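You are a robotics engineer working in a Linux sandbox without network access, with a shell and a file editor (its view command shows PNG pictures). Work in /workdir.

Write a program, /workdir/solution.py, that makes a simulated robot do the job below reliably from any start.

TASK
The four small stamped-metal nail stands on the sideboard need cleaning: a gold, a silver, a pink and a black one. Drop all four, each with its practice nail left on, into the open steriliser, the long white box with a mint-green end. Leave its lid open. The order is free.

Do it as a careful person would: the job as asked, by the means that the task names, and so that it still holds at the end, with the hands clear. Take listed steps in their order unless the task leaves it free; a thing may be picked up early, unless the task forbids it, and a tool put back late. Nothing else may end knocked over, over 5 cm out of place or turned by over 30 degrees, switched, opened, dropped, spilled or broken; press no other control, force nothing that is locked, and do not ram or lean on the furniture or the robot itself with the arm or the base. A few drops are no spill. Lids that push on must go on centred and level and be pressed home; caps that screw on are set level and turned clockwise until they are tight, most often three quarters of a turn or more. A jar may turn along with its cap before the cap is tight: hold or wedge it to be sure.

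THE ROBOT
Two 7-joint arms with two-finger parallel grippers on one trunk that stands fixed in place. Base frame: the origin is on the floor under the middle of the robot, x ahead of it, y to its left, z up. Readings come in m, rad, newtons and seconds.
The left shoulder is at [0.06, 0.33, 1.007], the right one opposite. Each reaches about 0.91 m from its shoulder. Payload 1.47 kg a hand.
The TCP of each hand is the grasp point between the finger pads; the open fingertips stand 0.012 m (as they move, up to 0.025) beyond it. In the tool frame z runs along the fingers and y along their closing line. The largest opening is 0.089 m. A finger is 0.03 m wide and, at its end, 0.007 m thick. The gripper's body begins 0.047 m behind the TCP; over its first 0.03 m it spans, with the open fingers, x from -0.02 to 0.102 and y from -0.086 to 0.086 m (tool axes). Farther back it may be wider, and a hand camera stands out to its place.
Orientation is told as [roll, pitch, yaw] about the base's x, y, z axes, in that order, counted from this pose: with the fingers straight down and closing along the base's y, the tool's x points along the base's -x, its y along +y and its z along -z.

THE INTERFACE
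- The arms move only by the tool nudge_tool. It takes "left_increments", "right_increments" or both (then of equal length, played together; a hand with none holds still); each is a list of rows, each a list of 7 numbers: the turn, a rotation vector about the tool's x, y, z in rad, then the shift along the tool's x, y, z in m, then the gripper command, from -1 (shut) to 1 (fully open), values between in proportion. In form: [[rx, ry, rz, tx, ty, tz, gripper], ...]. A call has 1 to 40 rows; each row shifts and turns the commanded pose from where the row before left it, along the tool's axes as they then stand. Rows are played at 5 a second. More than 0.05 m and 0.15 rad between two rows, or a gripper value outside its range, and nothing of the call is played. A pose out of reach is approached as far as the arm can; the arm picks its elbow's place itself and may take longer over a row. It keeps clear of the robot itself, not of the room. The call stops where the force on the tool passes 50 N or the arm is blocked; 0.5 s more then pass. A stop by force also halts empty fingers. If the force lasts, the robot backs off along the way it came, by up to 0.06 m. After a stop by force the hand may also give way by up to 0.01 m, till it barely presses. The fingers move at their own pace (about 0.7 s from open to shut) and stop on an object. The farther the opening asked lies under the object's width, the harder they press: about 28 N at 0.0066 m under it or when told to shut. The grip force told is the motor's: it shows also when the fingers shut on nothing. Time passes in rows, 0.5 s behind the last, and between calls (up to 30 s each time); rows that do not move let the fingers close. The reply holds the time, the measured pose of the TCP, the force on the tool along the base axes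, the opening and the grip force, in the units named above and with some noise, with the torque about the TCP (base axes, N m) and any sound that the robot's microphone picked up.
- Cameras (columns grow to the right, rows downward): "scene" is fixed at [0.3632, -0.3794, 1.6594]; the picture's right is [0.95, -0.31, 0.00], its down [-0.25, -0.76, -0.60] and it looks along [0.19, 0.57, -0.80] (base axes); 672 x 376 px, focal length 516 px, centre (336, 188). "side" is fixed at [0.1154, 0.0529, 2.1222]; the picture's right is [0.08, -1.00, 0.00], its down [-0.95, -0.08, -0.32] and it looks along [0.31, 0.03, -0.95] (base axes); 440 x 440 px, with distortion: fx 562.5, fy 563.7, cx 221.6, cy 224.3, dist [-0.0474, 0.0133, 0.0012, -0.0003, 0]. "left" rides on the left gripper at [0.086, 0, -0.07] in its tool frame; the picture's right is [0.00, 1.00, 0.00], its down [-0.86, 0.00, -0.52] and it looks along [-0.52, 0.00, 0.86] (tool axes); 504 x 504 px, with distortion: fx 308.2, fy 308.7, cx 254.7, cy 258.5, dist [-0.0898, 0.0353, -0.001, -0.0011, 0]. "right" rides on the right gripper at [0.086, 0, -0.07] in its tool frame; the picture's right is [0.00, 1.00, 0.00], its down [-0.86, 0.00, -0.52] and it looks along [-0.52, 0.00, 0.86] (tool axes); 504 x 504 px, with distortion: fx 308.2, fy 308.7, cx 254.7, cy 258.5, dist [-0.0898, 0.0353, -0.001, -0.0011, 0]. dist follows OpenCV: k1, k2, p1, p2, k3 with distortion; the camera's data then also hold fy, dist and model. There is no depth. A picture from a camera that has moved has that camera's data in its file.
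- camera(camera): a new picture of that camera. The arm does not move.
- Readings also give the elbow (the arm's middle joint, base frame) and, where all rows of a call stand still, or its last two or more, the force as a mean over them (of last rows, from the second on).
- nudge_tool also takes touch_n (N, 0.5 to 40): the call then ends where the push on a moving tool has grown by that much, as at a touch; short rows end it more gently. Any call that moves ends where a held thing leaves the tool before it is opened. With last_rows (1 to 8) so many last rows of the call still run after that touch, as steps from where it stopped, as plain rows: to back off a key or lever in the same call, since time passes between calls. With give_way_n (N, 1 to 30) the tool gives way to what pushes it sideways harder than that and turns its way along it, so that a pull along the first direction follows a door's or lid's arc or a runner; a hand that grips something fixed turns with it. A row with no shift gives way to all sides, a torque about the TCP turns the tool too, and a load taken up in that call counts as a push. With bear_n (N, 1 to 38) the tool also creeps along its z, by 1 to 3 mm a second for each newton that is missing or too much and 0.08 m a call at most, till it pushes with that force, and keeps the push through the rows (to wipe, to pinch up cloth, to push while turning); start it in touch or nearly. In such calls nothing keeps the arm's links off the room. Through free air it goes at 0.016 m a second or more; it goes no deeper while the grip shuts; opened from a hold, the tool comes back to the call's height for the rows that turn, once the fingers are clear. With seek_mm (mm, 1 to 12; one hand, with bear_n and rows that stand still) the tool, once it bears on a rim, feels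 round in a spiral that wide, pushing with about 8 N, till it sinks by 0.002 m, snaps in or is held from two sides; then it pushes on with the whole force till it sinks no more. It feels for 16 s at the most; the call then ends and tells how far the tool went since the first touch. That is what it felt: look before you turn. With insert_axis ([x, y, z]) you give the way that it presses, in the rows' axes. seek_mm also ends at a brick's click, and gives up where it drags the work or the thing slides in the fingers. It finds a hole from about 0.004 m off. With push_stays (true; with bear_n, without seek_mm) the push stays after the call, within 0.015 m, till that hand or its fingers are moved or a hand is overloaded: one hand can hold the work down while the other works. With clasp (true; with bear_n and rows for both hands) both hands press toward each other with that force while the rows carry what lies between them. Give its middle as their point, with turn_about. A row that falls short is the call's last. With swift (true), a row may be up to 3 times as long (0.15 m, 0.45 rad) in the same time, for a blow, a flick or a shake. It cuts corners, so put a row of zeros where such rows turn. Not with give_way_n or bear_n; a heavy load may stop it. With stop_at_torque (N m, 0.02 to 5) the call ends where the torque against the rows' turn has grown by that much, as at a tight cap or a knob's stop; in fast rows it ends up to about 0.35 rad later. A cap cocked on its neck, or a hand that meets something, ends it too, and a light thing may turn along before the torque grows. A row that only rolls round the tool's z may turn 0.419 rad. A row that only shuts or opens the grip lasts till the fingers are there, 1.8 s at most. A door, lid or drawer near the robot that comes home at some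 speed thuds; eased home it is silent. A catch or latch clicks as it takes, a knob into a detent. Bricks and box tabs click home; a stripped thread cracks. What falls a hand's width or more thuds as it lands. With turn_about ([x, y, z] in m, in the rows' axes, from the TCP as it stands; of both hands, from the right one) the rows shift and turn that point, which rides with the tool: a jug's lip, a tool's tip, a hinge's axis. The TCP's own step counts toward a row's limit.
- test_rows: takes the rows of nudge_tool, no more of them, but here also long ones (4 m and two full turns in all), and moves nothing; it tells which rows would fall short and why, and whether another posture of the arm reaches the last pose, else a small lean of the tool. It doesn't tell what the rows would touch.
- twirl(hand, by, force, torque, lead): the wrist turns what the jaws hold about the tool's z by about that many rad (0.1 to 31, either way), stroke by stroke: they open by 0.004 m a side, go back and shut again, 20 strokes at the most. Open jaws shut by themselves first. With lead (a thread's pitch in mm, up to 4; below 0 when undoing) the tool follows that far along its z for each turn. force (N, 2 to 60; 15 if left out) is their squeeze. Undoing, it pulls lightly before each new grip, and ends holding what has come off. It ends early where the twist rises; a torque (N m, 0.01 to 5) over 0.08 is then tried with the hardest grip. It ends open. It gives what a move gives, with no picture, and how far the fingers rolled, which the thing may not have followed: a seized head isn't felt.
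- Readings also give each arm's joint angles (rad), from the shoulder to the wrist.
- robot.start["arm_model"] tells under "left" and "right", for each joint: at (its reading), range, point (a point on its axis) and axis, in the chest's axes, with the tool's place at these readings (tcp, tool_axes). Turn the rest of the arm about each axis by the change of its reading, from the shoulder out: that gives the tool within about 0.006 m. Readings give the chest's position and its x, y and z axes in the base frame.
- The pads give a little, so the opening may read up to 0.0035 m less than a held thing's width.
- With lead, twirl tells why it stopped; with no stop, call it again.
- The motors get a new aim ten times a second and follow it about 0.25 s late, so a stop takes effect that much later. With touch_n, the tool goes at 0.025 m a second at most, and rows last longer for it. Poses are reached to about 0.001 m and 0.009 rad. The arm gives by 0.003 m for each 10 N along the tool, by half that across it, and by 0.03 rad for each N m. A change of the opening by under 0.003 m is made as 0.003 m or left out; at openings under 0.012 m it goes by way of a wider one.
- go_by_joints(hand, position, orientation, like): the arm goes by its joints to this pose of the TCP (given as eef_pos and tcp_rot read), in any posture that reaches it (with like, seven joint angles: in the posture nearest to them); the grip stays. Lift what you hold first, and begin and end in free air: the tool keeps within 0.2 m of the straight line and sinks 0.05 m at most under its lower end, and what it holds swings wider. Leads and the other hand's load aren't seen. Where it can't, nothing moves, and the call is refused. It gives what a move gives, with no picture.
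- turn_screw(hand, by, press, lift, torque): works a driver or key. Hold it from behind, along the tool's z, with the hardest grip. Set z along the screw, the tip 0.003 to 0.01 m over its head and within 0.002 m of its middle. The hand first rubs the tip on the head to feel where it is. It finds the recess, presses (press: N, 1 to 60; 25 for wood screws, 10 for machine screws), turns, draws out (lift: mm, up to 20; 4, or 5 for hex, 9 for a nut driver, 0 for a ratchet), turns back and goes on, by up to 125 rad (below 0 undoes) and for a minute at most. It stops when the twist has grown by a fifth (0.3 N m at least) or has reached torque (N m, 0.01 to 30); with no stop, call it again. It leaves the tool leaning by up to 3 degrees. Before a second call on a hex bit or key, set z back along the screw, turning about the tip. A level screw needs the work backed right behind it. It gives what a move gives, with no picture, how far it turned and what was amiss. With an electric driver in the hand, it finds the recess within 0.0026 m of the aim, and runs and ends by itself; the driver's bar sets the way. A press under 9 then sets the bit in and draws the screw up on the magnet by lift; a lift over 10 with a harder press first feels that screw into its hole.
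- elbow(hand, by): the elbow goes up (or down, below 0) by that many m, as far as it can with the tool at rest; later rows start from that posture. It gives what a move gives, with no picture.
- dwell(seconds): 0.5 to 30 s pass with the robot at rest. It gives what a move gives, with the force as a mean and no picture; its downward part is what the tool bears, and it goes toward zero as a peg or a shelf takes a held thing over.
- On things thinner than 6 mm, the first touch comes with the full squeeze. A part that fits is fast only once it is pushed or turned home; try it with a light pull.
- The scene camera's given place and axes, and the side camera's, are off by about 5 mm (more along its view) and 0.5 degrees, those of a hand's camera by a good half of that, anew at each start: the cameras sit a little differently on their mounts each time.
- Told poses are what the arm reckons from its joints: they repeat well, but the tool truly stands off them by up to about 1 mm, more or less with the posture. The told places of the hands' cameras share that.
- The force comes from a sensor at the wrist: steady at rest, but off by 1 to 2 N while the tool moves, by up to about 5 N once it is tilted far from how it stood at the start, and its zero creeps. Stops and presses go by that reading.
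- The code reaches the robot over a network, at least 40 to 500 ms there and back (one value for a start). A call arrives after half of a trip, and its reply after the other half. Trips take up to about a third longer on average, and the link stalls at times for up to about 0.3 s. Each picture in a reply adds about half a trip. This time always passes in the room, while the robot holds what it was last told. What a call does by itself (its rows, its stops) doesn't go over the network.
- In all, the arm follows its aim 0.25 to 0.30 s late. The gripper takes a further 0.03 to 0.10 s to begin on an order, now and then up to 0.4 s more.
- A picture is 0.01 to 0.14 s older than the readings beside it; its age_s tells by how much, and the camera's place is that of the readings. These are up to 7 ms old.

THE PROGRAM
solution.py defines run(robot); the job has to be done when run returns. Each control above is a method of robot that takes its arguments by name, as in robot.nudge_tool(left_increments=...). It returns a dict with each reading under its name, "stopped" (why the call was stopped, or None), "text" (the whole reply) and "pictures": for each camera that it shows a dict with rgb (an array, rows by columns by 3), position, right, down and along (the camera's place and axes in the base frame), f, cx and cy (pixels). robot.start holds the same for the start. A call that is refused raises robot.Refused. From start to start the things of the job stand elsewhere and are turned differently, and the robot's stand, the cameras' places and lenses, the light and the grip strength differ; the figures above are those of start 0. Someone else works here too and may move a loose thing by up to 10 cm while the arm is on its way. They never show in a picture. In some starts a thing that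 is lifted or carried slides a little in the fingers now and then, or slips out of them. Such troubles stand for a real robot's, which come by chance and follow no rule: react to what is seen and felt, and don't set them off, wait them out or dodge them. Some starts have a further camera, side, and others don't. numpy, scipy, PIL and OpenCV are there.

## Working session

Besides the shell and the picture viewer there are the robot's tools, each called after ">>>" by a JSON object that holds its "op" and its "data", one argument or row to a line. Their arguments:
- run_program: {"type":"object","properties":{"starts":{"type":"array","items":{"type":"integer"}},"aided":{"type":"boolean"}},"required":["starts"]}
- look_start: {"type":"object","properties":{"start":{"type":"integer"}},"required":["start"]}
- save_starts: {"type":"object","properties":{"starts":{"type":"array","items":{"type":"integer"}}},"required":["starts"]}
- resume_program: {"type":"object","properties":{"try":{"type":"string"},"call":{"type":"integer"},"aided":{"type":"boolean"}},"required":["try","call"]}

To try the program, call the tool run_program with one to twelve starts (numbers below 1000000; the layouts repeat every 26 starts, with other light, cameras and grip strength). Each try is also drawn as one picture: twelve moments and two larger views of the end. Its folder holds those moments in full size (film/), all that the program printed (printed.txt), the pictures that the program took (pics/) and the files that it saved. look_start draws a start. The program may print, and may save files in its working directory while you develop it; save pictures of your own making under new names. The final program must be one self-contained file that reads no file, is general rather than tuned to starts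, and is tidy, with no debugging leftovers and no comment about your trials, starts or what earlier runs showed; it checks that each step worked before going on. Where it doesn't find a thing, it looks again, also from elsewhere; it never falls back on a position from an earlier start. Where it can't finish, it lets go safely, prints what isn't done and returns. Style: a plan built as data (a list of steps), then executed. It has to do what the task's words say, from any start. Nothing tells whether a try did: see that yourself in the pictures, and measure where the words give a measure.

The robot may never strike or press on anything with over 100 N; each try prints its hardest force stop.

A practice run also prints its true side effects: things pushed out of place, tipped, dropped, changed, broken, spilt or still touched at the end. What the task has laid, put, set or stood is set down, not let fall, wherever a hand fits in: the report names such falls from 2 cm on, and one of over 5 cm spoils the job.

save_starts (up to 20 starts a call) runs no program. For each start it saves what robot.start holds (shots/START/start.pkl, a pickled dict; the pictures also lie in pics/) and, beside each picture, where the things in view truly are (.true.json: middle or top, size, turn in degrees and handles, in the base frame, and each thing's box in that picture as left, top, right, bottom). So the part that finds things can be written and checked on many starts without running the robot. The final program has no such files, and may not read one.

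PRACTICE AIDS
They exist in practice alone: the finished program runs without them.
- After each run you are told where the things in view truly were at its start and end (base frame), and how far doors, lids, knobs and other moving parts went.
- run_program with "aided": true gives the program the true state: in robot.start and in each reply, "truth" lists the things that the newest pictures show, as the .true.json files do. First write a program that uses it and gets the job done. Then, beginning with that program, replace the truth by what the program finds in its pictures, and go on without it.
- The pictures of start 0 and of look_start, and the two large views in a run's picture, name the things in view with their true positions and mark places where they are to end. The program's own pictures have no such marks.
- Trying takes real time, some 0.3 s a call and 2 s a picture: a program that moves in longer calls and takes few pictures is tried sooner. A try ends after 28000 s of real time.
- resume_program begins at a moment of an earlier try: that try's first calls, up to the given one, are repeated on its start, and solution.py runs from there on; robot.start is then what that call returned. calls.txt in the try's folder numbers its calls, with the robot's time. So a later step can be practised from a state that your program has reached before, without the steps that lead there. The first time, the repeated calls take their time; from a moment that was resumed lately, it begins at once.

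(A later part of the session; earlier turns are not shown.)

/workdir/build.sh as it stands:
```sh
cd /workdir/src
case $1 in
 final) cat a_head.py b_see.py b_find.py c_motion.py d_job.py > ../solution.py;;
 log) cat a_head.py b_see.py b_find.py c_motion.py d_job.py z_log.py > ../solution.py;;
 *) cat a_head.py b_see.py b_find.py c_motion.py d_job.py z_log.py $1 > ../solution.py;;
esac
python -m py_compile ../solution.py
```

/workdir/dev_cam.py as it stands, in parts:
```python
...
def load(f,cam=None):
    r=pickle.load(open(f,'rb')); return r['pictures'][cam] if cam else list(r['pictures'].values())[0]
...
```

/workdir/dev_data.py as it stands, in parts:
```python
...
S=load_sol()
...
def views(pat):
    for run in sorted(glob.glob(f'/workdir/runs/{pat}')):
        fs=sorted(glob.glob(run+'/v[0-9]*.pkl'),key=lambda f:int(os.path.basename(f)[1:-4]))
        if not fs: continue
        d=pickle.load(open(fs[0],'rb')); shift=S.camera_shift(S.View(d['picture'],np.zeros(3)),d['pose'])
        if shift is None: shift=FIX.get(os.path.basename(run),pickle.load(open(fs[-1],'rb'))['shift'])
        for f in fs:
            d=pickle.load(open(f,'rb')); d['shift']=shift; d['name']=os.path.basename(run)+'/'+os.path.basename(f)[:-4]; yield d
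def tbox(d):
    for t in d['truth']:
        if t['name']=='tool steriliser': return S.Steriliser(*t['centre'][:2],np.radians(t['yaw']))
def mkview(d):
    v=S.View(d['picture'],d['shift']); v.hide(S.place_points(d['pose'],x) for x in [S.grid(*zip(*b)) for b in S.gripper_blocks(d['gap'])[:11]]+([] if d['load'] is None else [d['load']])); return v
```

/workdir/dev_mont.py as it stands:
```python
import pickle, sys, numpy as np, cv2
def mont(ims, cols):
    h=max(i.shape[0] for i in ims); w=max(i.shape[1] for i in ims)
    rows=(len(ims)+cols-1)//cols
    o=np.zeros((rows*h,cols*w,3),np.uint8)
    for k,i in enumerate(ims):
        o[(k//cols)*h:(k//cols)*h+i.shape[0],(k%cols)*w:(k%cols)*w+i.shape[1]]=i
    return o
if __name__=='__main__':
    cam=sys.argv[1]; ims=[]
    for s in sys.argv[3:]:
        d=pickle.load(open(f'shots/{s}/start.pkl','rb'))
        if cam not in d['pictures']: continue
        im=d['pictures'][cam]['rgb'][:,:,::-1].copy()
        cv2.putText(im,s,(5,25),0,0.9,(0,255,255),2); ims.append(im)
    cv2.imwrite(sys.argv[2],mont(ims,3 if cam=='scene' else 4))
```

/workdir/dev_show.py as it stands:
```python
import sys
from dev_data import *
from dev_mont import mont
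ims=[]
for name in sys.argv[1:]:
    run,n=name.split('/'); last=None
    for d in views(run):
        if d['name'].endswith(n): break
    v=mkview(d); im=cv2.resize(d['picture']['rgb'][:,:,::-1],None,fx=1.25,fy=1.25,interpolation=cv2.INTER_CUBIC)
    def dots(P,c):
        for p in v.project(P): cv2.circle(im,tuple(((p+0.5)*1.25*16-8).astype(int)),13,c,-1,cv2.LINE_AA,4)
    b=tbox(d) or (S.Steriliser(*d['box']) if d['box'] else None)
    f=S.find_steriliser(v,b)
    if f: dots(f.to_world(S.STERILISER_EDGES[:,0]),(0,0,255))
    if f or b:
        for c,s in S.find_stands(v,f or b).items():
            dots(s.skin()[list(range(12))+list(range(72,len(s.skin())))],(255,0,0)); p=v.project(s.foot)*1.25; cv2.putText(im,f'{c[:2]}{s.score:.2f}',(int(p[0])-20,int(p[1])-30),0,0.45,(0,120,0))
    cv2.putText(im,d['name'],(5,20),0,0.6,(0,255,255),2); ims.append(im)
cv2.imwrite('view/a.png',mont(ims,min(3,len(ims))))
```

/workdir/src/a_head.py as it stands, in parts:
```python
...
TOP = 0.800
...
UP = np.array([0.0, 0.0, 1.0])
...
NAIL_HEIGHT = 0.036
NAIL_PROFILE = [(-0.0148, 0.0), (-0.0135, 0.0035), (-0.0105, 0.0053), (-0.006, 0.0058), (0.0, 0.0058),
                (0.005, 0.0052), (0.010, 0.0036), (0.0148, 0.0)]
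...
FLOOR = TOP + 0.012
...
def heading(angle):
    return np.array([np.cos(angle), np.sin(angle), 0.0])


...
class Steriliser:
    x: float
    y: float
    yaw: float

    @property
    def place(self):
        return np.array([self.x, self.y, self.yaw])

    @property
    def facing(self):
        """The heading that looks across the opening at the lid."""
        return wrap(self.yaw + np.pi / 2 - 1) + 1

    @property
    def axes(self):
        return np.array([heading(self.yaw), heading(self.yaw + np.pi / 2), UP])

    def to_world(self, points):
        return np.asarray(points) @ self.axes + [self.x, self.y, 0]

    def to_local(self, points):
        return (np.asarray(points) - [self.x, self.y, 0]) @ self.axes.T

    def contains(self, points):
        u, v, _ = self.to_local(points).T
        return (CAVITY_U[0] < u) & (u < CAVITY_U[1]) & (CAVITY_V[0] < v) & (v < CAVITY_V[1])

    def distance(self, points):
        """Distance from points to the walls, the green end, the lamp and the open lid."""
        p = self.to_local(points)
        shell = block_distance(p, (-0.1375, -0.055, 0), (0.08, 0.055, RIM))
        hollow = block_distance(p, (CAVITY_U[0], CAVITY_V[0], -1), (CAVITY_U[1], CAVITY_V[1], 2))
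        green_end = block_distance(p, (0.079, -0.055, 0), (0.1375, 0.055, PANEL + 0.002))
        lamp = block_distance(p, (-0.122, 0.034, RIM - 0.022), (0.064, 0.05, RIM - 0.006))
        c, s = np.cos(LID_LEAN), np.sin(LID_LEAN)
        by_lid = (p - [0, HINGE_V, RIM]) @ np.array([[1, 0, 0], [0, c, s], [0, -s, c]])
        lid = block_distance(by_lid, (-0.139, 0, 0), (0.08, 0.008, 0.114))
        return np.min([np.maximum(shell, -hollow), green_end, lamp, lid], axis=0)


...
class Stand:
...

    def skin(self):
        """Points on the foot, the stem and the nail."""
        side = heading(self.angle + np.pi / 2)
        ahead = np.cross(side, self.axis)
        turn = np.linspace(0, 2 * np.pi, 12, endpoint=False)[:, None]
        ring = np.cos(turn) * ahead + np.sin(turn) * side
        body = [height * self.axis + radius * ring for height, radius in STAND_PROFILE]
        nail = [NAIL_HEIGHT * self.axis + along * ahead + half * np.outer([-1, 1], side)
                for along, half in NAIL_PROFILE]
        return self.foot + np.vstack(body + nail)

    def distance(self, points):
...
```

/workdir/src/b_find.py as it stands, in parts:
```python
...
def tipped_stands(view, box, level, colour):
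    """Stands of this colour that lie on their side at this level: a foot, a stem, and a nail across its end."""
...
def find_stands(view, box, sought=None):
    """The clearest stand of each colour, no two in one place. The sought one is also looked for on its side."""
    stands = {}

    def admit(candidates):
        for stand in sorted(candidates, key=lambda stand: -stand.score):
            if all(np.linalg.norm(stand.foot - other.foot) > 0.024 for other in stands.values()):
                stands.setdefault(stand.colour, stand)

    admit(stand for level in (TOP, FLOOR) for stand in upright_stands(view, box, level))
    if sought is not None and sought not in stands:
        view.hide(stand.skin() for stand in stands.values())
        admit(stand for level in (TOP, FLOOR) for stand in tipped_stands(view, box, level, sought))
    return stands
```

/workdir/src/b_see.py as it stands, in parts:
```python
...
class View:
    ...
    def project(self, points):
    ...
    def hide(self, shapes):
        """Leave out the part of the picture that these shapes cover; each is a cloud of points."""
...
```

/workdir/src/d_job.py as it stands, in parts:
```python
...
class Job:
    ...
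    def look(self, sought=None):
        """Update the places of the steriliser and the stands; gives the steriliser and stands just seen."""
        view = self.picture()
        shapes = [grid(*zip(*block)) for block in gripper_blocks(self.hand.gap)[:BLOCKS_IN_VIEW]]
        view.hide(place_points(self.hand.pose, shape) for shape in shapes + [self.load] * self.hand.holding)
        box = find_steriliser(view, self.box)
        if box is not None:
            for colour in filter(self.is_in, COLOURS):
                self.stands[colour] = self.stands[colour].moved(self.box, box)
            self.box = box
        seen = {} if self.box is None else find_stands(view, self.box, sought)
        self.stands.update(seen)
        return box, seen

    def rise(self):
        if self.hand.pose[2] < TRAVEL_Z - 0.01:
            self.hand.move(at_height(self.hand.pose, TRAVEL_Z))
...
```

```bash
cd /workdir && python - <<'E'
p='src/d_job.py'; s=open(p).read()
old='''        seen = {} if self.box is None else find_stands(view, self.box, sought)
        self.stands.update(seen)
'''
new='''        seen = {} if self.box is None else find_stands(view, self.box, sought)
        shifts = [np.linalg.norm(seen[name].foot - self.stands[name].foot) for name in filter(self.is_in, seen)]
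        if shifts and max(shifts) < 0.004:
            box = self.box  # what stands in it has not moved, so neither has the steriliser
        self.stands.update(seen)
'''
assert old in s; s=s.replace(old,new); open(p,'w').write(s)
E
cat > src/y_p8.py <<'E'

_plain=_run
def _run(robot):
    rng=np.random.default_rng(int(robot.start['left_eef_pos'][0]*1e4)+7)
    st={'carry':0,'was':False,'n':0,'last':robot.start}
    drops={int(k):int(rng.integers(1,4)) for k in rng.choice(np.arange(1,5),2,replace=False)}; print('drops',drops)
    class P:
        start=robot.start; Refused=robot.Refused
        camera=robot.camera; go_by_joints=robot.go_by_joints
        def nudge_tool(s,**k):
            rows=k.get('left_increments'); l=st['last']
            held=rows is not None and rows[0][6]==-1 and l['left_finger_force']>5 and 0.005<l['left_finger_gap']<0.04
            if held and not st['was']: st['carry']+=1; st['n']=0
            st['was']=held
            if held:
                st['n']+=1
                if drops.get(st['carry'])==st['n'] and len(rows)>2:
                    cut=int(rng.integers(2,len(rows)))
                    r=robot.nudge_tool(left_increments=rows[:cut-1]+[rows[cut-1][:6]+[-0.1]]+[[0]*6+[-0.1]]*2)
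                    r=robot.nudge_tool(left_increments=[[0]*6+[-1]]*1)
                    print('DROP at',r['clock'],r['left_eef_pos'],r['left_finger_gap'],[l for l in r['text'].splitlines() if 'heard' in l])
                    r=dict(r); r['stopped']='emulated slip'; st['last']=r; return r
            st['last']=robot.nudge_tool(**k); return st['last']
    _plain(P())
E
sh build.sh y_p8.py && echo ok
```

```text
ok
```

>>> {"op": "run_program", "data": {
  "starts": [0,1,2,3],
  "aided": true
}}

```text
start 0: the program ran to its end; ended at 620 s after 343 calls; force stops 0; side effects: nail tip tipped; nail tip was pushed out of place; nail tip came off; picture: runs/017_start0/film.png
truly, at the start (base frame, m): gold nail stand middle [0.49, -0.03, 0.818], turned -90.0 degrees; tool steriliser middle [0.677, 0.038, 0.834], turned -50.0 degrees; silver nail stand middle [0.49, 0.16, 0.818], turned -90.0 degrees; black nail stand middle [0.49, 0.25, 0.818], turned -90.0 degrees; pink nail stand middle [0.48, 0.07, 0.818], turned 0.0 degrees; practice nail middle [0.49, 0.25, 0.836], turned -90.0 degrees; practice nail middle [0.49, -0.03, 0.836], turned -90.0 degrees; disinfectant spray trigger middle [0.55, -0.319, 0.98], turned to -0.0 degrees (shut 0.0, open 20.0); practice nail middle [0.49, 0.16, 0.836], turned -90.0 degrees; practice nail middle [0.48, 0.07, 0.836], turned 0.0 degrees; plum polish bottle middle [0.7, 0.31, 1.334], turned -104.0 degrees; disinfectant spray middle [0.55, -0.35, 0.912], turned -90.0 degrees; coral polish bottle middle [0.708, 0.242, 1.334], turned -95.0 degrees; plum brush cap middle [0.7, 0.31, 1.349], turned -104.0 degrees; coral brush cap middle [0.708, 0.242, 1.349], turned -95.0 degrees; ash polish bottle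 middle [0.7, -0.098, 1.334], turned -86.0 degrees
truly, at the end (base frame, m): gold nail stand middle [0.639, 0.072, 0.83], turned -139.0 degrees; tool steriliser middle [0.677, 0.038, 0.834], turned -50.0 degrees; silver nail stand middle [0.666, 0.038, 0.83], turned -140.0 degrees; black nail stand middle [0.695, 0.005, 0.83], turned -140.0 degrees; pink nail stand middle [0.649, 0.045, 0.822], turned 150.0 degrees; disinfectant spray trigger middle [0.55, -0.319, 0.98], turned to -0.0 degrees (shut 0.0, open 20.0); ash polish bottle middle [0.7, -0.098, 1.334], turned -86.0 degrees; cocoa polish bottle middle [0.716, -0.03, 1.334], turned -95.0 degrees; lemon polish bottle middle [0.708, 0.038, 1.334], turned -104.0 degrees; practice nail middle [0.639, 0.072, 0.848], turned -139.0 degrees; sand polish bottle middle [0.708, -0.166, 1.334], turned -77.0 degrees; ash brush cap middle [0.7, -0.098, 1.349], turned -86.0 degrees; practice nail middle [0.666, 0.038, 0.848], turned -140.0 degrees; sky polish bottle middle [0.7, 0.106, 1.334], turned -77.0 degrees; disinfectant spray middle [0.55, -0.35, 0.912], turned -90.0 degrees; cocoa brush cap middle [0.716, -0.03, 1.349], turned -95.0 degrees
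truly, parts that move: disinfectant spray trigger turns from 0 (shut) to 20 (open) degrees: -0 at the start, -0 to -0 on the way, -0 at the end; steriliser lid turns from 0 (shut) to 105 (open) degrees: 105 at the start, 105 to 105 on the way, 105 at the end; steriliser start button slides from 0 (shut) to 2 (open) mm: -0 at the start, -0 to -0 on the way, -0 at the end; left sideboard door turns from 0 (shut) to 108 (open) degrees: 0 at the start, 0 to 0 on the way, 0 at the end; top sideboard drawer slides from 0 (shut) to 308 (open) mm: 0 at the start, 0 to 0 on the way, 0 at the end
drops {4: 3, 3: 1}
DROP at 108.2 [0.4774, 0.0716, 0.9008] 0.0 []
Trying again: the stand slipped out of the fingers.
DROP at 133.5 [0.6214, 0.048, 0.9299] 0.0 []
Trying again: the stand slipped out of the fingers.
Trying again: the pink stand was not found.
Trying again: the pink stand was not found.
Trying again: the pink stand was not found.
Trying again: the pink stand was not found.
Trying again: the pink stand was not found.
The step put_in failed: the pink stand could not be put in.
Trying again: the pink stand was not found.
Trying again: the pink stand was not found.
Trying again: the pink stand was not found.
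Trying again: the pink stand was not found.
Trying again: the pink stand was not found.
Trying again: the pink stand was not found.
Trying again: the pink stand was not found.
The step put_in failed: the pink stand could not be put in.
Not done: the pink stand was not seen in the steriliser with its nail on.
max elbow y 0.3958 cpu 81.9

start 1: the program ran to its end; ended at 208 s after 120 calls; force stops 0; side effects: none; picture: runs/017_start1/film.png
truly, at the start (base frame, m): gold nail stand middle [0.39, -0.03, 0.818], turned -90.0 degrees; tool steriliser middle [0.639, 0.143, 0.834], turned -85.0 degrees; silver nail stand middle [0.39, 0.16, 0.818], turned -90.0 degrees; black nail stand middle [0.39, 0.25, 0.818], turned -90.0 degrees; pink nail stand middle [0.38, 0.07, 0.818], turned 0.0 degrees; ash polish bottle middle [0.6, -0.098, 1.334], turned -86.0 degrees; cocoa polish bottle middle [0.616, -0.03, 1.334], turned -95.0 degrees; lemon polish bottle middle [0.608, 0.038, 1.334], turned -104.0 degrees; sand polish bottle middle [0.608, -0.166, 1.334], turned -77.0 degrees; sky polish bottle middle [0.6, 0.106, 1.334], turned -77.0 degrees; ash brush cap middle [0.6, -0.098, 1.349], turned -86.0 degrees; cocoa brush cap middle [0.616, -0.03, 1.349], turned -95.0 degrees; practice nail middle [0.39, 0.25, 0.836], turned -90.0 degrees; lemon brush cap middle [0.608, 0.038, 1.349], turned -104.0 degrees; practice nail middle [0.39, -0.03, 0.836], turned -90.0 degrees; sand brush cap middle [0.608, -0.166, 1.349], turned -77.0 degrees
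truly, at the end (base frame, m): gold nail stand middle [0.624, 0.231, 0.83], turned -164.0 degrees; tool steriliser middle [0.639, 0.143, 0.834], turned -85.0 degrees; silver nail stand middle [0.627, 0.192, 0.83], turned -167.0 degrees; black nail stand middle [0.632, 0.149, 0.83], turned -172.0 degrees; pink nail stand middle [0.635, 0.105, 0.83], turned 5.0 degrees; disinfectant spray trigger middle [0.45, -0.319, 0.98], turned to -0.0 degrees (shut 0.0, open 20.0); ash polish bottle middle [0.6, -0.098, 1.334], turned -86.0 degrees; cocoa polish bottle middle [0.616, -0.03, 1.334], turned -95.0 degrees; lemon polish bottle middle [0.608, 0.038, 1.334], turned -104.0 degrees; sand polish bottle middle [0.608, -0.166, 1.334], turned -77.0 degrees; ash brush cap middle [0.6, -0.098, 1.349], turned -86.0 degrees; sky polish bottle middle [0.6, 0.106, 1.334], turned -77.0 degrees; cocoa brush cap middle [0.616, -0.03, 1.349], turned -95.0 degrees; lemon brush cap middle [0.608, 0.038, 1.349], turned -104.0 degrees; disinfectant spray middle [0.45, -0.35, 0.912], turned -90.0 degrees; sand brush cap middle [0.608, -0.166, 1.349], turned -77.0 degrees
truly, parts that move: disinfectant spray trigger turns from 0 (shut) to 20 (open) degrees: -0 at the start, -0 to -0 on the way, -0 at the end; steriliser start button slides from 0 (shut) to 2 (open) mm: -0 at the start, -0 to -0 on the way, -0 at the end; steriliser lid turns from 0 (shut) to 105 (open) degrees: 105 at the start, 105 to 105 on the way, 105 at the end; left sideboard door turns from 0 (shut) to 108 (open) degrees: 0 at the start, 0 to 0 on the way, 0 at the end
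drops {2: 2, 3: 1}
DROP at 77.0 [0.5005, 0.1598, 0.9298] 0.0 []
Trying again: the stand slipped out of the fingers.
DROP at 103.0 [0.4944, 0.1582, 0.8835] 0.0 []
Trying again: the stand slipped out of the fingers.
All four stands are in the steriliser, with their nails on.
max elbow y 0.398 cpu 17.3

start 2: the program ran to its end; ended at 215 s after 118 calls; force stops 0; side effects: none; picture: runs/017_start2/film.png
truly, at the start (base frame, m): gold nail stand middle [0.49, -0.03, 0.818], turned -90.0 degrees; tool steriliser middle [0.697, 0.154, 0.834], turned -96.0 degrees; silver nail stand middle [0.49, 0.16, 0.818], turned -90.0 degrees; black nail stand middle [0.49, 0.25, 0.818], turned -90.0 degrees; pink nail stand middle [0.48, 0.07, 0.818], turned 0.0 degrees; practice nail middle [0.49, 0.25, 0.836], turned -90.0 degrees; practice nail middle [0.49, 0.16, 0.836], turned -90.0 degrees; ash polish bottle middle [0.7, -0.098, 1.334], turned -86.0 degrees; disinfectant spray trigger middle [0.55, -0.319, 0.98], turned to -0.0 degrees (shut 0.0, open 20.0); cocoa polish bottle middle [0.716, -0.03, 1.334], turned -95.0 degrees; practice nail middle [0.49, -0.03, 0.836], turned -90.0 degrees; sand polish bottle middle [0.708, -0.166, 1.334], turned -77.0 degrees; ash brush cap middle [0.7, -0.098, 1.349], turned -86.0 degrees; lemon polish bottle middle [0.708, 0.038, 1.334], turned -104.0 degrees; practice nail middle [0.48, 0.07, 0.836], turned 0.0 degrees; cocoa brush cap middle [0.716, -0.03, 1.349], turned -95.0 degrees
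truly, at the end (base frame, m): gold nail stand middle [0.698, 0.248, 0.83], turned -162.0 degrees; tool steriliser middle [0.697, 0.154, 0.834], turned -96.0 degrees; silver nail stand middle [0.694, 0.205, 0.83], turned -165.0 degrees; black nail stand middle [0.691, 0.162, 0.83], turned -169.0 degrees; pink nail stand middle [0.687, 0.119, 0.83], turned -129.0 degrees; disinfectant spray trigger middle [0.55, -0.319, 0.98], turned to -0.0 degrees (shut 0.0, open 20.0); ash polish bottle middle [0.7, -0.098, 1.334], turned -86.0 degrees; cocoa polish bottle middle [0.716, -0.03, 1.334], turned -95.0 degrees; steriliser start button middle [0.663, 0.046, 0.868], slid to -0.0 (shut 0.0, open 0.002); lemon polish bottle middle [0.708, 0.038, 1.334], turned -104.0 degrees; sand polish bottle middle [0.708, -0.166, 1.334], turned -77.0 degrees; ash brush cap middle [0.7, -0.098, 1.349], turned -86.0 degrees; sky polish bottle middle [0.7, 0.106, 1.334], turned -77.0 degrees; disinfectant spray middle [0.55, -0.35, 0.912], turned -90.0 degrees; cocoa brush cap middle [0.716, -0.03, 1.349], turned -95.0 degrees; lemon brush cap middle [0.708, 0.038, 1.349], turned -104.0 degrees
truly, parts that move: disinfectant spray trigger turns from 0 (shut) to 20 (open) degrees: -0 at the start, -0 to -0 on the way, -0 at the end; steriliser lid turns from 0 (shut) to 105 (open) degrees: 105 at the start, 105 to 105 on the way, 105 at the end; steriliser start button slides from 0 (shut) to 2 (open) mm: -0 at the start, -0 to -0 on the way, -0 at the end; left sideboard door turns from 0 (shut) to 108 (open) degrees: 0 at the start, 0 to 0 on the way, 0 at the end; top sideboard drawer slides from 0 (shut) to 308 (open) mm: 0 at the start, 0 to 0 on the way, 0 at the end
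drops {2: 1, 4: 2}
DROP at 65.8 [0.491, 0.1592, 0.8661] 0.0 []
Trying again: the stand slipped out of the fingers.
DROP at 128.4 [0.5968, 0.1544, 0.9309] 0.0 []
Trying again: the stand slipped out of the fingers.
All four stands are in the steriliser, with their nails on.
max elbow y 0.3942 cpu 17.9

start 3: the program ran to its end; ended at 201 s after 112 calls; force stops 0; side effects: none; picture: runs/017_start3/film.png
truly, at the start (base frame, m): gold nail stand middle [0.44, -0.08, 0.818], turned -90.0 degrees; tool steriliser middle [0.652, 0.032, 0.834], turned -71.0 degrees; silver nail stand middle [0.44, 0.11, 0.818], turned -90.0 degrees; black nail stand middle [0.44, 0.2, 0.818], turned -90.0 degrees; pink nail stand middle [0.43, 0.02, 0.818], turned 0.0 degrees; practice nail middle [0.44, -0.08, 0.836], turned -90.0 degrees; practice nail middle [0.43, 0.02, 0.836], turned 0.0 degrees; plum polish bottle middle [0.65, 0.26, 1.334], turned -104.0 degrees; coral polish bottle middle [0.658, 0.192, 1.334], turned -95.0 degrees; practice nail middle [0.44, 0.2, 0.836], turned -90.0 degrees; mint polish bottle middle [0.666, 0.124, 1.334], turned -86.0 degrees; coral brush cap middle [0.658, 0.192, 1.349], turned -95.0 degrees; practice nail middle [0.44, 0.11, 0.836], turned -90.0 degrees; sky polish bottle middle [0.65, 0.056, 1.334], turned -77.0 degrees; disinfectant spray trigger middle [0.5, -0.369, 0.98], turned to -0.0 degrees (shut 0.0, open 20.0); ash polish bottle middle [0.65, -0.148, 1.334], turned -86.0 degrees
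truly, at the end (base frame, m): gold nail stand middle [0.618, 0.114, 0.83], turned -161.0 degrees; tool steriliser middle [0.652, 0.032, 0.834], turned -71.0 degrees; silver nail stand middle [0.628, 0.076, 0.83], turned -162.0 degrees; black nail stand middle [0.644, 0.035, 0.83], turned -161.0 degrees; pink nail stand middle [0.659, -0.007, 0.83], turned 18.0 degrees; disinfectant spray trigger middle [0.5, -0.369, 0.98], turned to -0.0 degrees (shut 0.0, open 20.0); lemon polish bottle middle [0.658, -0.012, 1.334], turned -104.0 degrees; cocoa polish bottle middle [0.666, -0.08, 1.334], turned -95.0 degrees; ash polish bottle middle [0.65, -0.148, 1.334], turned -86.0 degrees; sky polish bottle middle [0.65, 0.056, 1.334], turned -77.0 degrees; lemon brush cap middle [0.658, -0.012, 1.349], turned -104.0 degrees; cocoa brush cap middle [0.666, -0.08, 1.349], turned -95.0 degrees; ash brush cap middle [0.65, -0.148, 1.349], turned -86.0 degrees; sky brush cap middle [0.65, 0.056, 1.349], turned -77.0 degrees; steriliser start button middle [0.667, -0.08, 0.868], slid to -0.0 (shut 0.0, open 0.002); disinfectant spray middle [0.5, -0.4, 0.912], turned -90.0 degrees
truly, parts that move: disinfectant spray trigger turns from 0 (shut) to 20 (open) degrees: -0 at the start, -0 to -0 on the way, -0 at the end; steriliser start button slides from 0 (shut) to 2 (open) mm: -0 at the start, -0 to -0 on the way, -0 at the end; steriliser lid turns from 0 (shut) to 105 (open) degrees: 105 at the start, 105 to 105 on the way, 105 at the end; left sideboard door turns from 0 (shut) to 108 (open) degrees: 0 at the start, 0 to 0 on the way, 0 at the end; top sideboard drawer slides from 0 (shut) to 308 (open) mm: 0 at the start, 0 to 0 on the way, 0 at the end
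drops {2: 1, 1: 2}
DROP at 38.7 [0.5525, 0.0287, 0.93] 0.0 []
Trying again: the stand slipped out of the fingers.
DROP at 57.1 [0.5489, 0.0341, 0.8665] 0.0 []
Trying again: the stand slipped out of the fingers.
All four stands are in the steriliser, with their nails on.
max elbow y 0.3471 cpu 15.2
```

```bash
cd /workdir && export OMP_NUM_THREADS=1 && awk '/^look/{l=$0} /^13[0-9]\.|^14[0-9]\.|^15[0-9]\./{print l, substr($0,1,110)}' runs/017_start0/log.txt | head -20
```

```text
look 18 132.1 [0.6215, 0.048, 0.9299] [0.006, 0.0, 0.717] F[-0.1, -0.2, 0.3] gap 0.0405 0.1 j7 -1.874 elb [0.254, 0.25
look 18 133.5 [0.6214, 0.048, 0.9299] [0.005, 0.0, 0.715] F[-0.1, -0.2, 0.4] gap 0.0 21.0 j7 -1.874 elb [0.254, 0.2588
look 18 134.9 [0.6214, 0.048, 0.93] [0.005, 0.0, 0.715] F[-0.1, -0.3, 0.2] gap 0.0 20.4 j7 -1.874 elb [0.254, 0.2588, 
look 18 136.6 [0.6214, 0.048, 0.93] [0.005, 0.0, 0.715] F[0.0, -0.2, 0.5] gap 0.016 0.1 j7 -1.874 elb [0.254, 0.2588, 
look 19 140.5 [0.399, -0.0504, 0.9301] [-0.005, 0.004, 0.897] F[0.1, 0.3, -0.2] gap 0.016 0.0 j7 -1.347 elb [0.1391, 0
look 19 142.9 [0.4004, -0.0508, 1.1197] [0.002, -0.302, 0.904] F[0.0, 0.3, 0.0] gap 0.016 0.0 j7 -1.211 elb [0.138, 0.
look 20 146.1 [0.4003, -0.05, 0.9304] [0.002, 0.002, 0.906] F[-0.1, 0.1, 0.2] gap 0.016 0.0 j7 -1.337 elb [0.1409, 0.2
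look 20 148.8 [0.658, 0.0583, 0.9302] [-0.002, 0.002, 0.716] F[-0.1, 0.0, -0.2] gap 0.016 0.2 j7 -1.909 elb [0.2801, 0
look 21 151.5 [0.697, 0.0141, 0.9301] [-0.101, -0.049, 0.718] F[0.0, 0.0, 0.0] gap 0.016 0.0 j7 -1.878 elb [0.299, 0.2
look 22 155.2 [0.6175, 0.1046, 0.9302] [0.0, 0.002, 0.718] F[-0.1, 0.0, 0.1] gap 0.016 0.1 j7 -1.962 elb [0.2369, 0.28
look 23 158.8 [0.43, 0.0, 0.9299] [0.002, 0.0, 0.302] F[0.4, 0.0, -0.1] gap 0.016 0.0 j7 -2.058 elb [0.1361, 0.283, 1.
```

View /workdir/runs/017_start0/film.png

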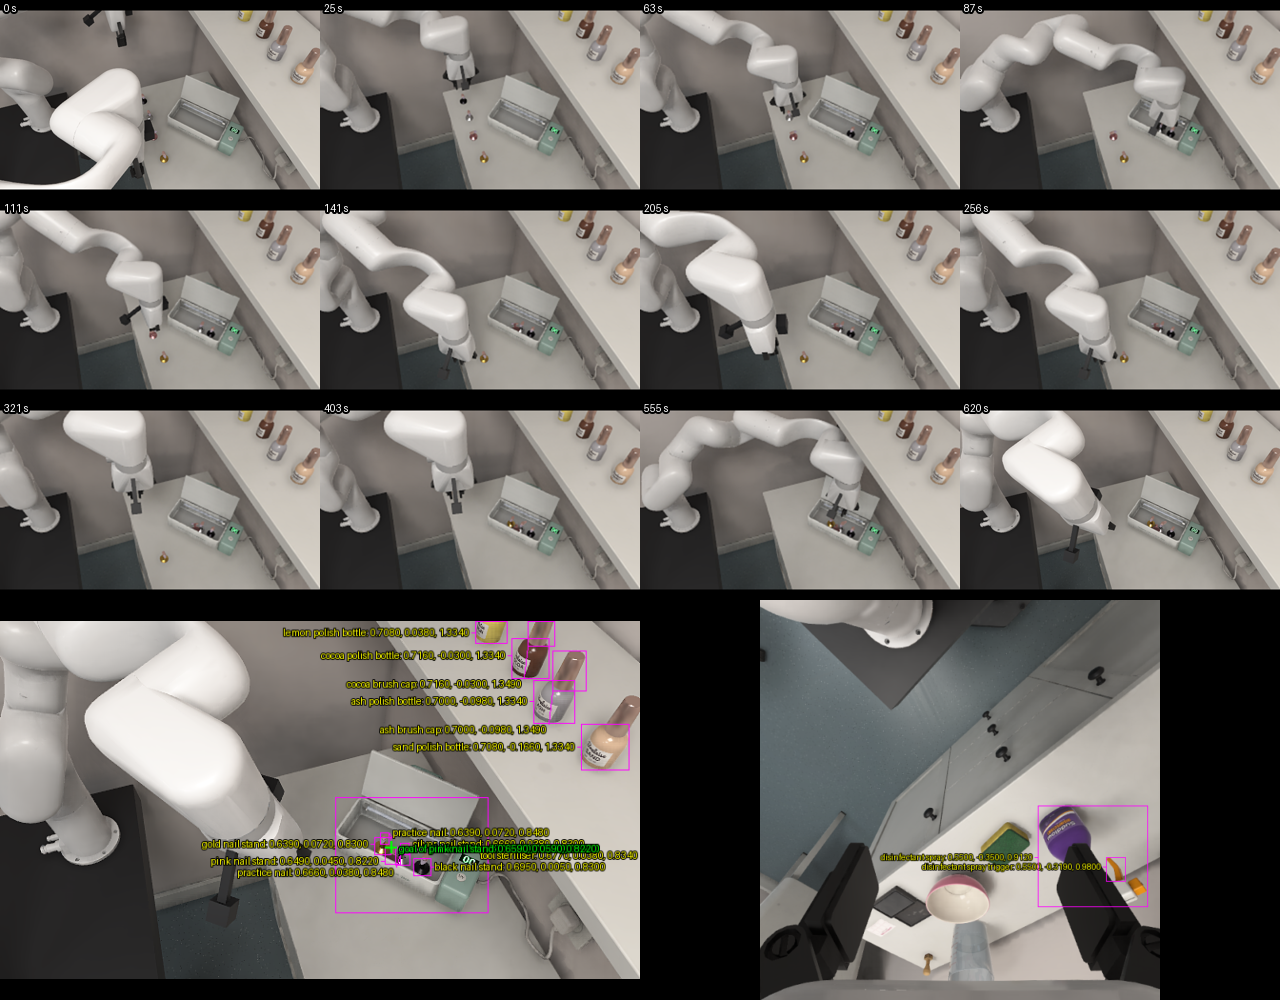

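```bash
cd /workdir && export OMP_NUM_THREADS=1 && python dev_show.py 017_start0/v19 017_start0/v21 017_start0/v23; python - <<'E'
import pickle
for n in (18,19,21,23):
    d=pickle.load(open(f'/workdir/runs/017_start0/v{n}.pkl','rb'))
    print(n,[(t['name'],t['centre'],t.get('tilt')) for t in d['truth'] if 'nail' in t['name']])
E
```

```text
18 [('gold nail stand', [0.49, -0.03, 0.818], 0), ('silver nail stand', [0.666, 0.038, 0.83], 0), ('black nail stand', [0.695, 0.005, 0.83], 0), ('pink nail stand', [0.591, 0.002, 0.909], 0), ('practice nail', [0.59, 0.002, 0.927], 0), ('practice nail', [0.666, 0.038, 0.848], 0), ('practice nail', [0.695, 0.005, 0.848], 0), ('practice nail', [0.49, -0.03, 0.836], 0)]
19 [('gold nail stand', [0.49, -0.03, 0.818], 0), ('silver nail stand', [0.666, 0.038, 0.83], 0), ('black nail stand', [0.695, 0.005, 0.83], 0), ('pink nail stand', [0.646, 0.049, 0.823], 107), ('practice nail', [0.666, 0.038, 0.848], 0), ('practice nail', [0.695, 0.005, 0.848], 0), ('practice nail', [0.652, 0.065, 0.817], 107), ('practice nail', [0.49, -0.03, 0.836], 0)]
21 [('gold nail stand', [0.49, -0.03, 0.818], 0), ('silver nail stand', [0.666, 0.038, 0.83], 0), ('black nail stand', [0.695, 0.005, 0.83], 0), ('pink nail stand', [0.646, 0.049, 0.823], 107), ('practice nail', [0.666, 0.038, 0.848], 0), ('practice nail', [0.695, 0.005, 0.848], 0), ('practice nail', [0.652, 0.065, 0.817], 107), ('practice nail', [0.49, -0.03, 0.836], 0)]
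23 [('gold nail stand', [0.49, -0.03, 0.818], 0), ('silver nail stand', [0.666, 0.038, 0.83], 0), ('black nail stand', [0.695, 0.005, 0.83], 0), ('pink nail stand', [0.646, 0.049, 0.823], 107), ('practice nail', [0.666, 0.038, 0.848], 0), ('practice nail', [0.652, 0.065, 0.817], 107), ('practice nail', [0.695, 0.005, 0.848], 0), ('practice nail', [0.49, -0.03, 0.836], 0)]
```

View /workdir/view/a.png

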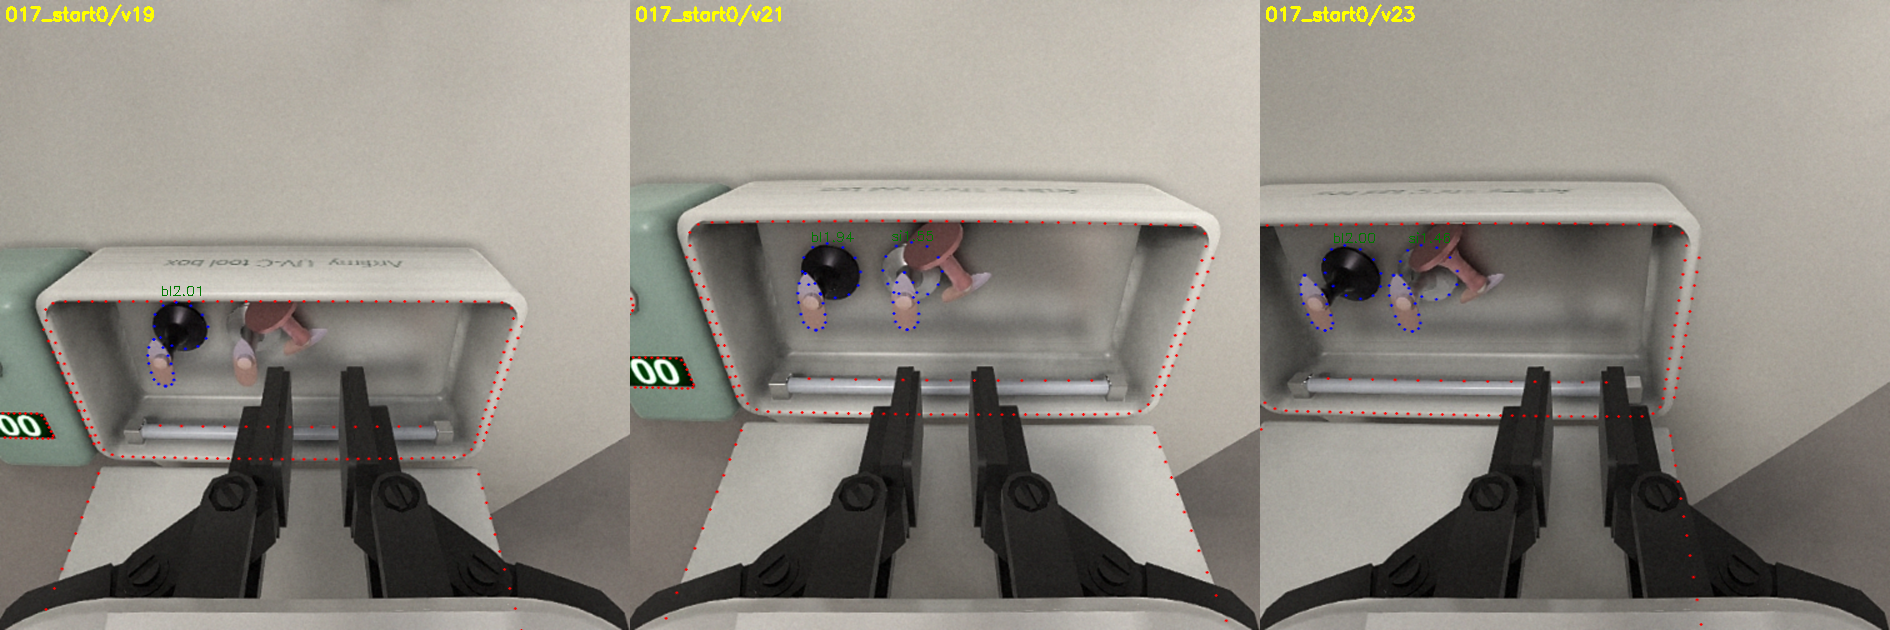

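```bash
cd /workdir && export OMP_NUM_THREADS=1 && python - <<'E'
import pickle,glob
last=None
for f in sorted(glob.glob('/workdir/runs/017_start0/v*.pkl'),key=lambda f:int(f.split('/v')[-1][:-4])):
    d=pickle.load(open(f,'rb'))
    x=sorted((t['name'],t['centre'],t.get('tilt')) for t in d['truth'] if ('pink' in t['name'] or t['name']=='practice nail' and t['tilt']>5))
    if len(x)>1 and x!=last: print(f[-8:],x); last=x
E
grep -n 'stopped\|heard' runs/017_start0/log.txt | cut -c1-260; cat dev_ly.py
```

```text
/v06.pkl [('pink nail stand', [0.48, 0.07, 0.818], 0), ('practice nail', [0.691, 0.006, 0.927], 7)]
/v19.pkl [('pink nail stand', [0.646, 0.049, 0.823], 107), ('practice nail', [0.652, 0.065, 0.817], 107)]
/v68.pkl [('pink nail stand', [0.649, 0.045, 0.822], 109), ('practice nail', [0.688, 0.058, 0.813], 179)]
259:358.2 [0.6377, 0.0711, 0.8628] [-0.004, 0.002, 0.71] F[-0.2, 0.2, -1.0] gap 0.0112 28.1 j7 -1.901 elb [0.2732, 0.2689, 1.205] q [0.215, 0.67, 0.281] stopped in row 17 (left hand): the force on the tool changed by as much as was asked; the  ['heard: pop']
import sys,time,collections
from dev_data import *
from multiprocessing import Pool
cv2.setNumThreads(1)
def one(d):
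    b=tbox(d) or (S.Steriliser(*d['box']) if d['box'] else None); out=[]
    if b is None: return out
    if not d['truth']: 
        v=mkview(d); b=S.find_steriliser(v,b) or b
    v=mkview(d); up=S.find_stands(v,b)
    L={t['name'].split()[0]:t for t in d['truth'] if t['name'].endswith('stand') and t['tilt']>20 and t['centre'][2]<0.84}
    for c in S.COLOURS:
        if c in up and c not in L: continue
        st=S.find_stands(mkview(d),b,c).get(c); t=L.get(c)
        vis=t is not None and v.in_sight(np.array(t['centre'])+S.grid(*[[-0.008,0.008]]*3),b).mean()>0.8
        if st is None: out.append(('M' if vis else 'none',d['name'],c)); continue
        e=np.linalg.norm(st.foot+0.018*st.axis-t['centre'])*1000 if t else 999
        out.append(('T' if e<8 and not st.upright else 'F',d['name'],c,st.upright,round(st.score,2),round(e,1),st.foot.round(3)))
    return out
R=[x for r in Pool(2).map(one,[d for pat in sys.argv[1:] for d in views(pat)]) for x in r]
print(collections.Counter(r[0] for r in R))
for r in [r for r in R if r[0] in 'MF'][:25]: print(*r)
```

```bash
cd /workdir && export OMP_NUM_THREADS=1 && cat > dev_p5.py <<'E'
import sys
from dev_data import *
ims=[]
for name in sys.argv[1:]:
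    run,n=name.split('/')
    d=[d for d in views(run) if d['name'].endswith(n)][0]
    v=mkview(d); b=tbox(d) or S.Steriliser(*d['box'])
    c=v.project(b.to_world([S.CAVITY_MID,0,S.FLOOR])).astype(int)
    rgb=d['picture']['rgb'][:,:,::-1]
    m=np.zeros_like(rgb)+128
    for k,col in dict(black=(0,0,0),gold=(0,200,255),pink=(120,120,255),silver=(200,200,200)).items(): m[v.metal[k]]=col
    nail=np.dstack([(v.nail*255).astype(np.uint8)]*3); e=np.dstack([(np.abs(v.edges)*255).clip(0,255).astype(np.uint8)]*3)
    y0,x0=max(c[1]-90,0),max(c[0]-170,0)
    ims.append(np.hstack([cv2.resize(x[y0:y0+180,x0:x0+300],(450,270)) for x in (rgb,m,nail,e)]))
cv2.imwrite('view/a.png',np.vstack(ims))
E
python dev_p5.py 017_start0/v21 017_start0/v23 016_start28/v18 015_start34/v27; python dev_ly.py '017_start[123]'
```

```text
Counter({'none': 197, 'F': 1})
F 017_start2/v27 silver False 1.35 999 [0.692 0.098 0.828]
```

View /workdir/view/a.png

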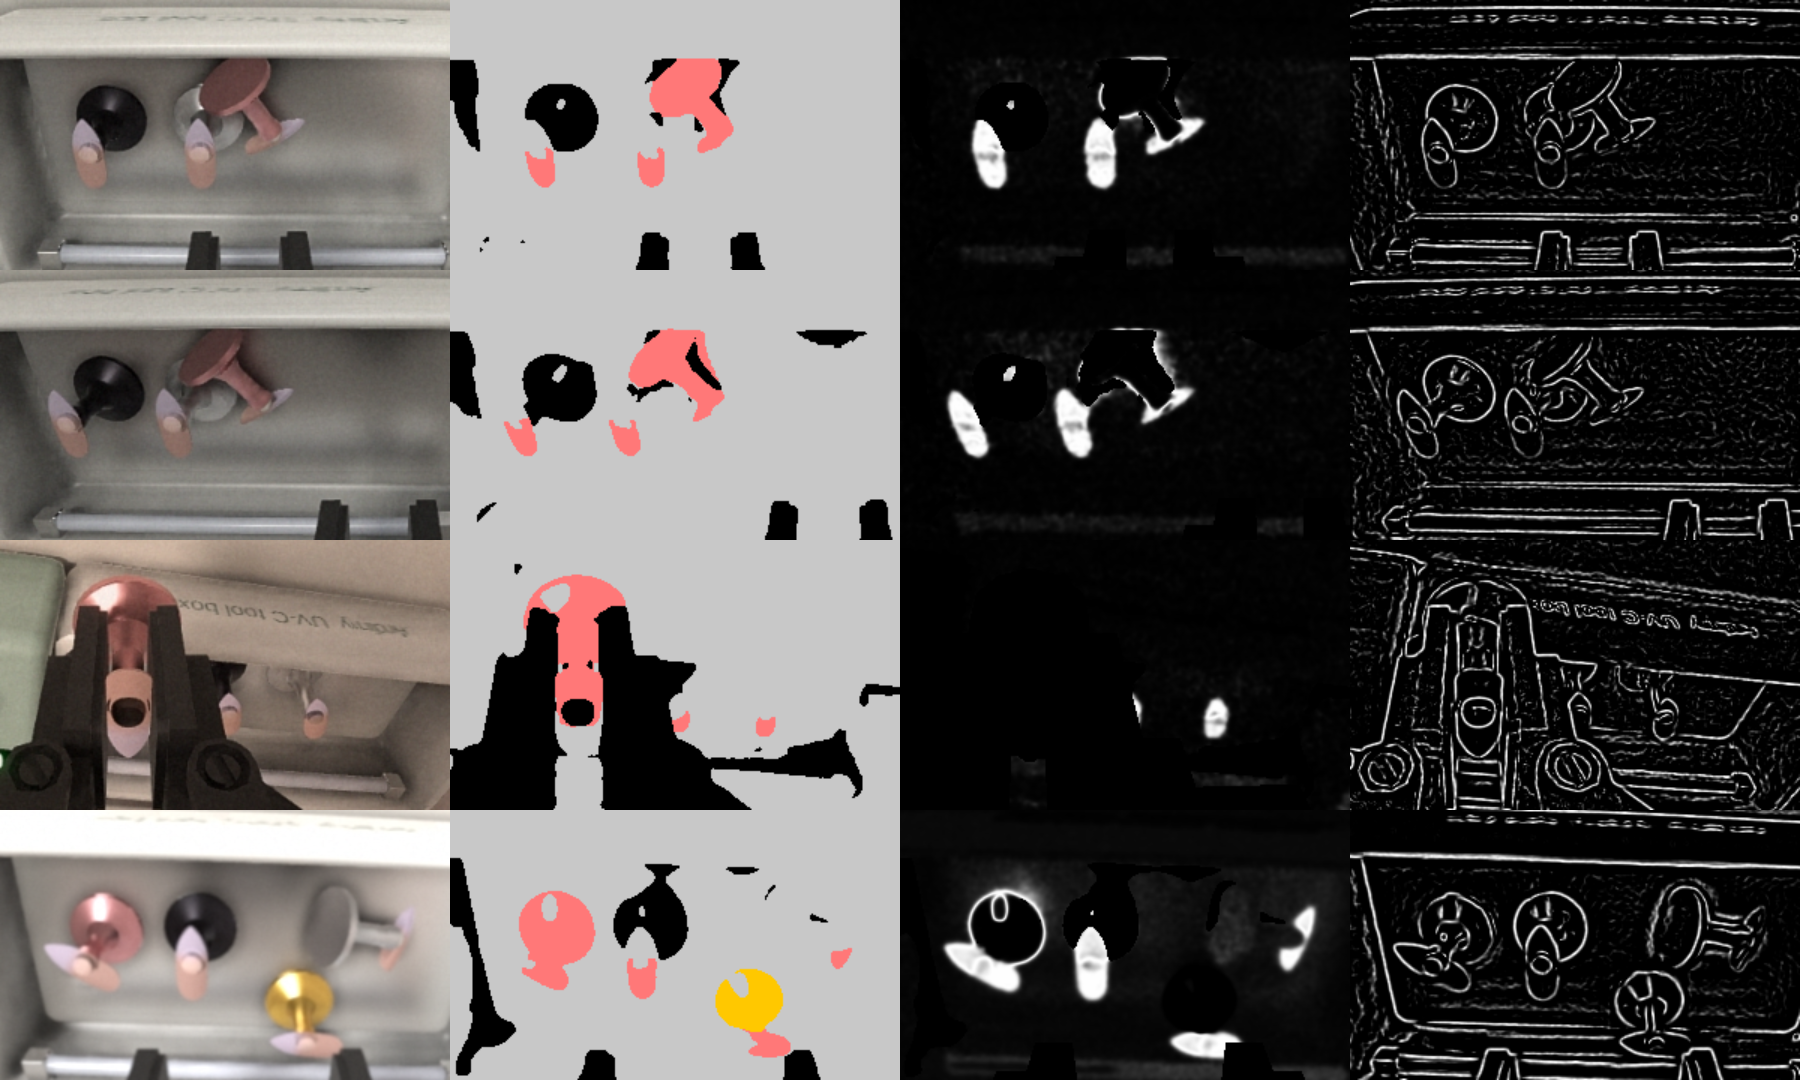

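```bash
cd /workdir && export OMP_NUM_THREADS=1 && cp -r src /tmp/src_bak_$(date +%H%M) && python - <<'E'
p='src/b_find.py'; s=open(p).read()
old='''        view.hide(stand.skin() for stand in stands.values())
        admit(stand for level in (TOP, FLOOR) for stand in tipped_stands(view, box, level, sought))
'''
new='''        # Silver is told by its shape alone, so the other stands are left out whole; else their nails will do.
        view.hide(stand.skin() if sought == "silver" else stand.nail() for stand in stands.values())
        admit(stand for level in (TOP, FLOOR) for stand in tipped_stands(view, box, level, sought))
'''
assert old in s; s=s.replace(old,new); open(p,'w').write(s)
p='src/a_head.py'; s=open(p).read()
old=s[s.index('    def skin(self):'):s.index('    def distance(self, points):\n        p = points - self.foot')]
new='''    @property
    def axes(self):
        """Along the nail, across it, and up the stem."""
        side = heading(self.angle + np.pi / 2)
        return np.array([np.cross(side, self.axis), side, self.axis])

    def nail(self):
        """Points around the nail."""
        rim = [(along, side * half, NAIL_HEIGHT) for along, half in NAIL_PROFILE for side in (-1, 1)]
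        return self.foot + rim @ self.axes

    def skin(self):
        """Points on the foot, the stem and the nail."""
        body = [radius * heading(turn * np.pi / 6) + height * UP
                for height, radius in STAND_PROFILE for turn in range(12)]
        return np.vstack([self.foot + body @ self.axes, self.nail()])

'''
s=s.replace(old,new); open(p,'w').write(s)
E
time python dev_ly.py '017*' '01[12]*' '015*'; python dev_show.py 017_start2/v27
```

```text
Counter({'none': 657, 'T': 72, 'M': 29, 'F': 1})
M 017_start0/v19 pink
M 017_start0/v68 pink
M 017_start0/v69 pink
M 017_start0/v70 pink
M 017_start0/v72 pink
M 017_start0/v73 pink
M 017_start0/v74 pink
M 017_start0/v81 pink
M 017_start0/v82 pink
M 017_start0/v83 pink
M 017_start0/v90 pink
M 017_start0/v91 pink
M 017_start0/v92 pink
M 017_start0/v99 pink
M 017_start0/v100 pink
M 017_start0/v101 pink
M 017_start0/v108 pink
M 017_start0/v109 pink
M 017_start0/v110 pink
M 017_start0/v117 pink
M 017_start0/v118 pink
M 017_start0/v119 pink
M 017_start0/v126 pink
M 017_start0/v127 pink
M 017_start0/v128 pink
real	3m2.757s
user	5m36.417s
sys	0m7.109s
```

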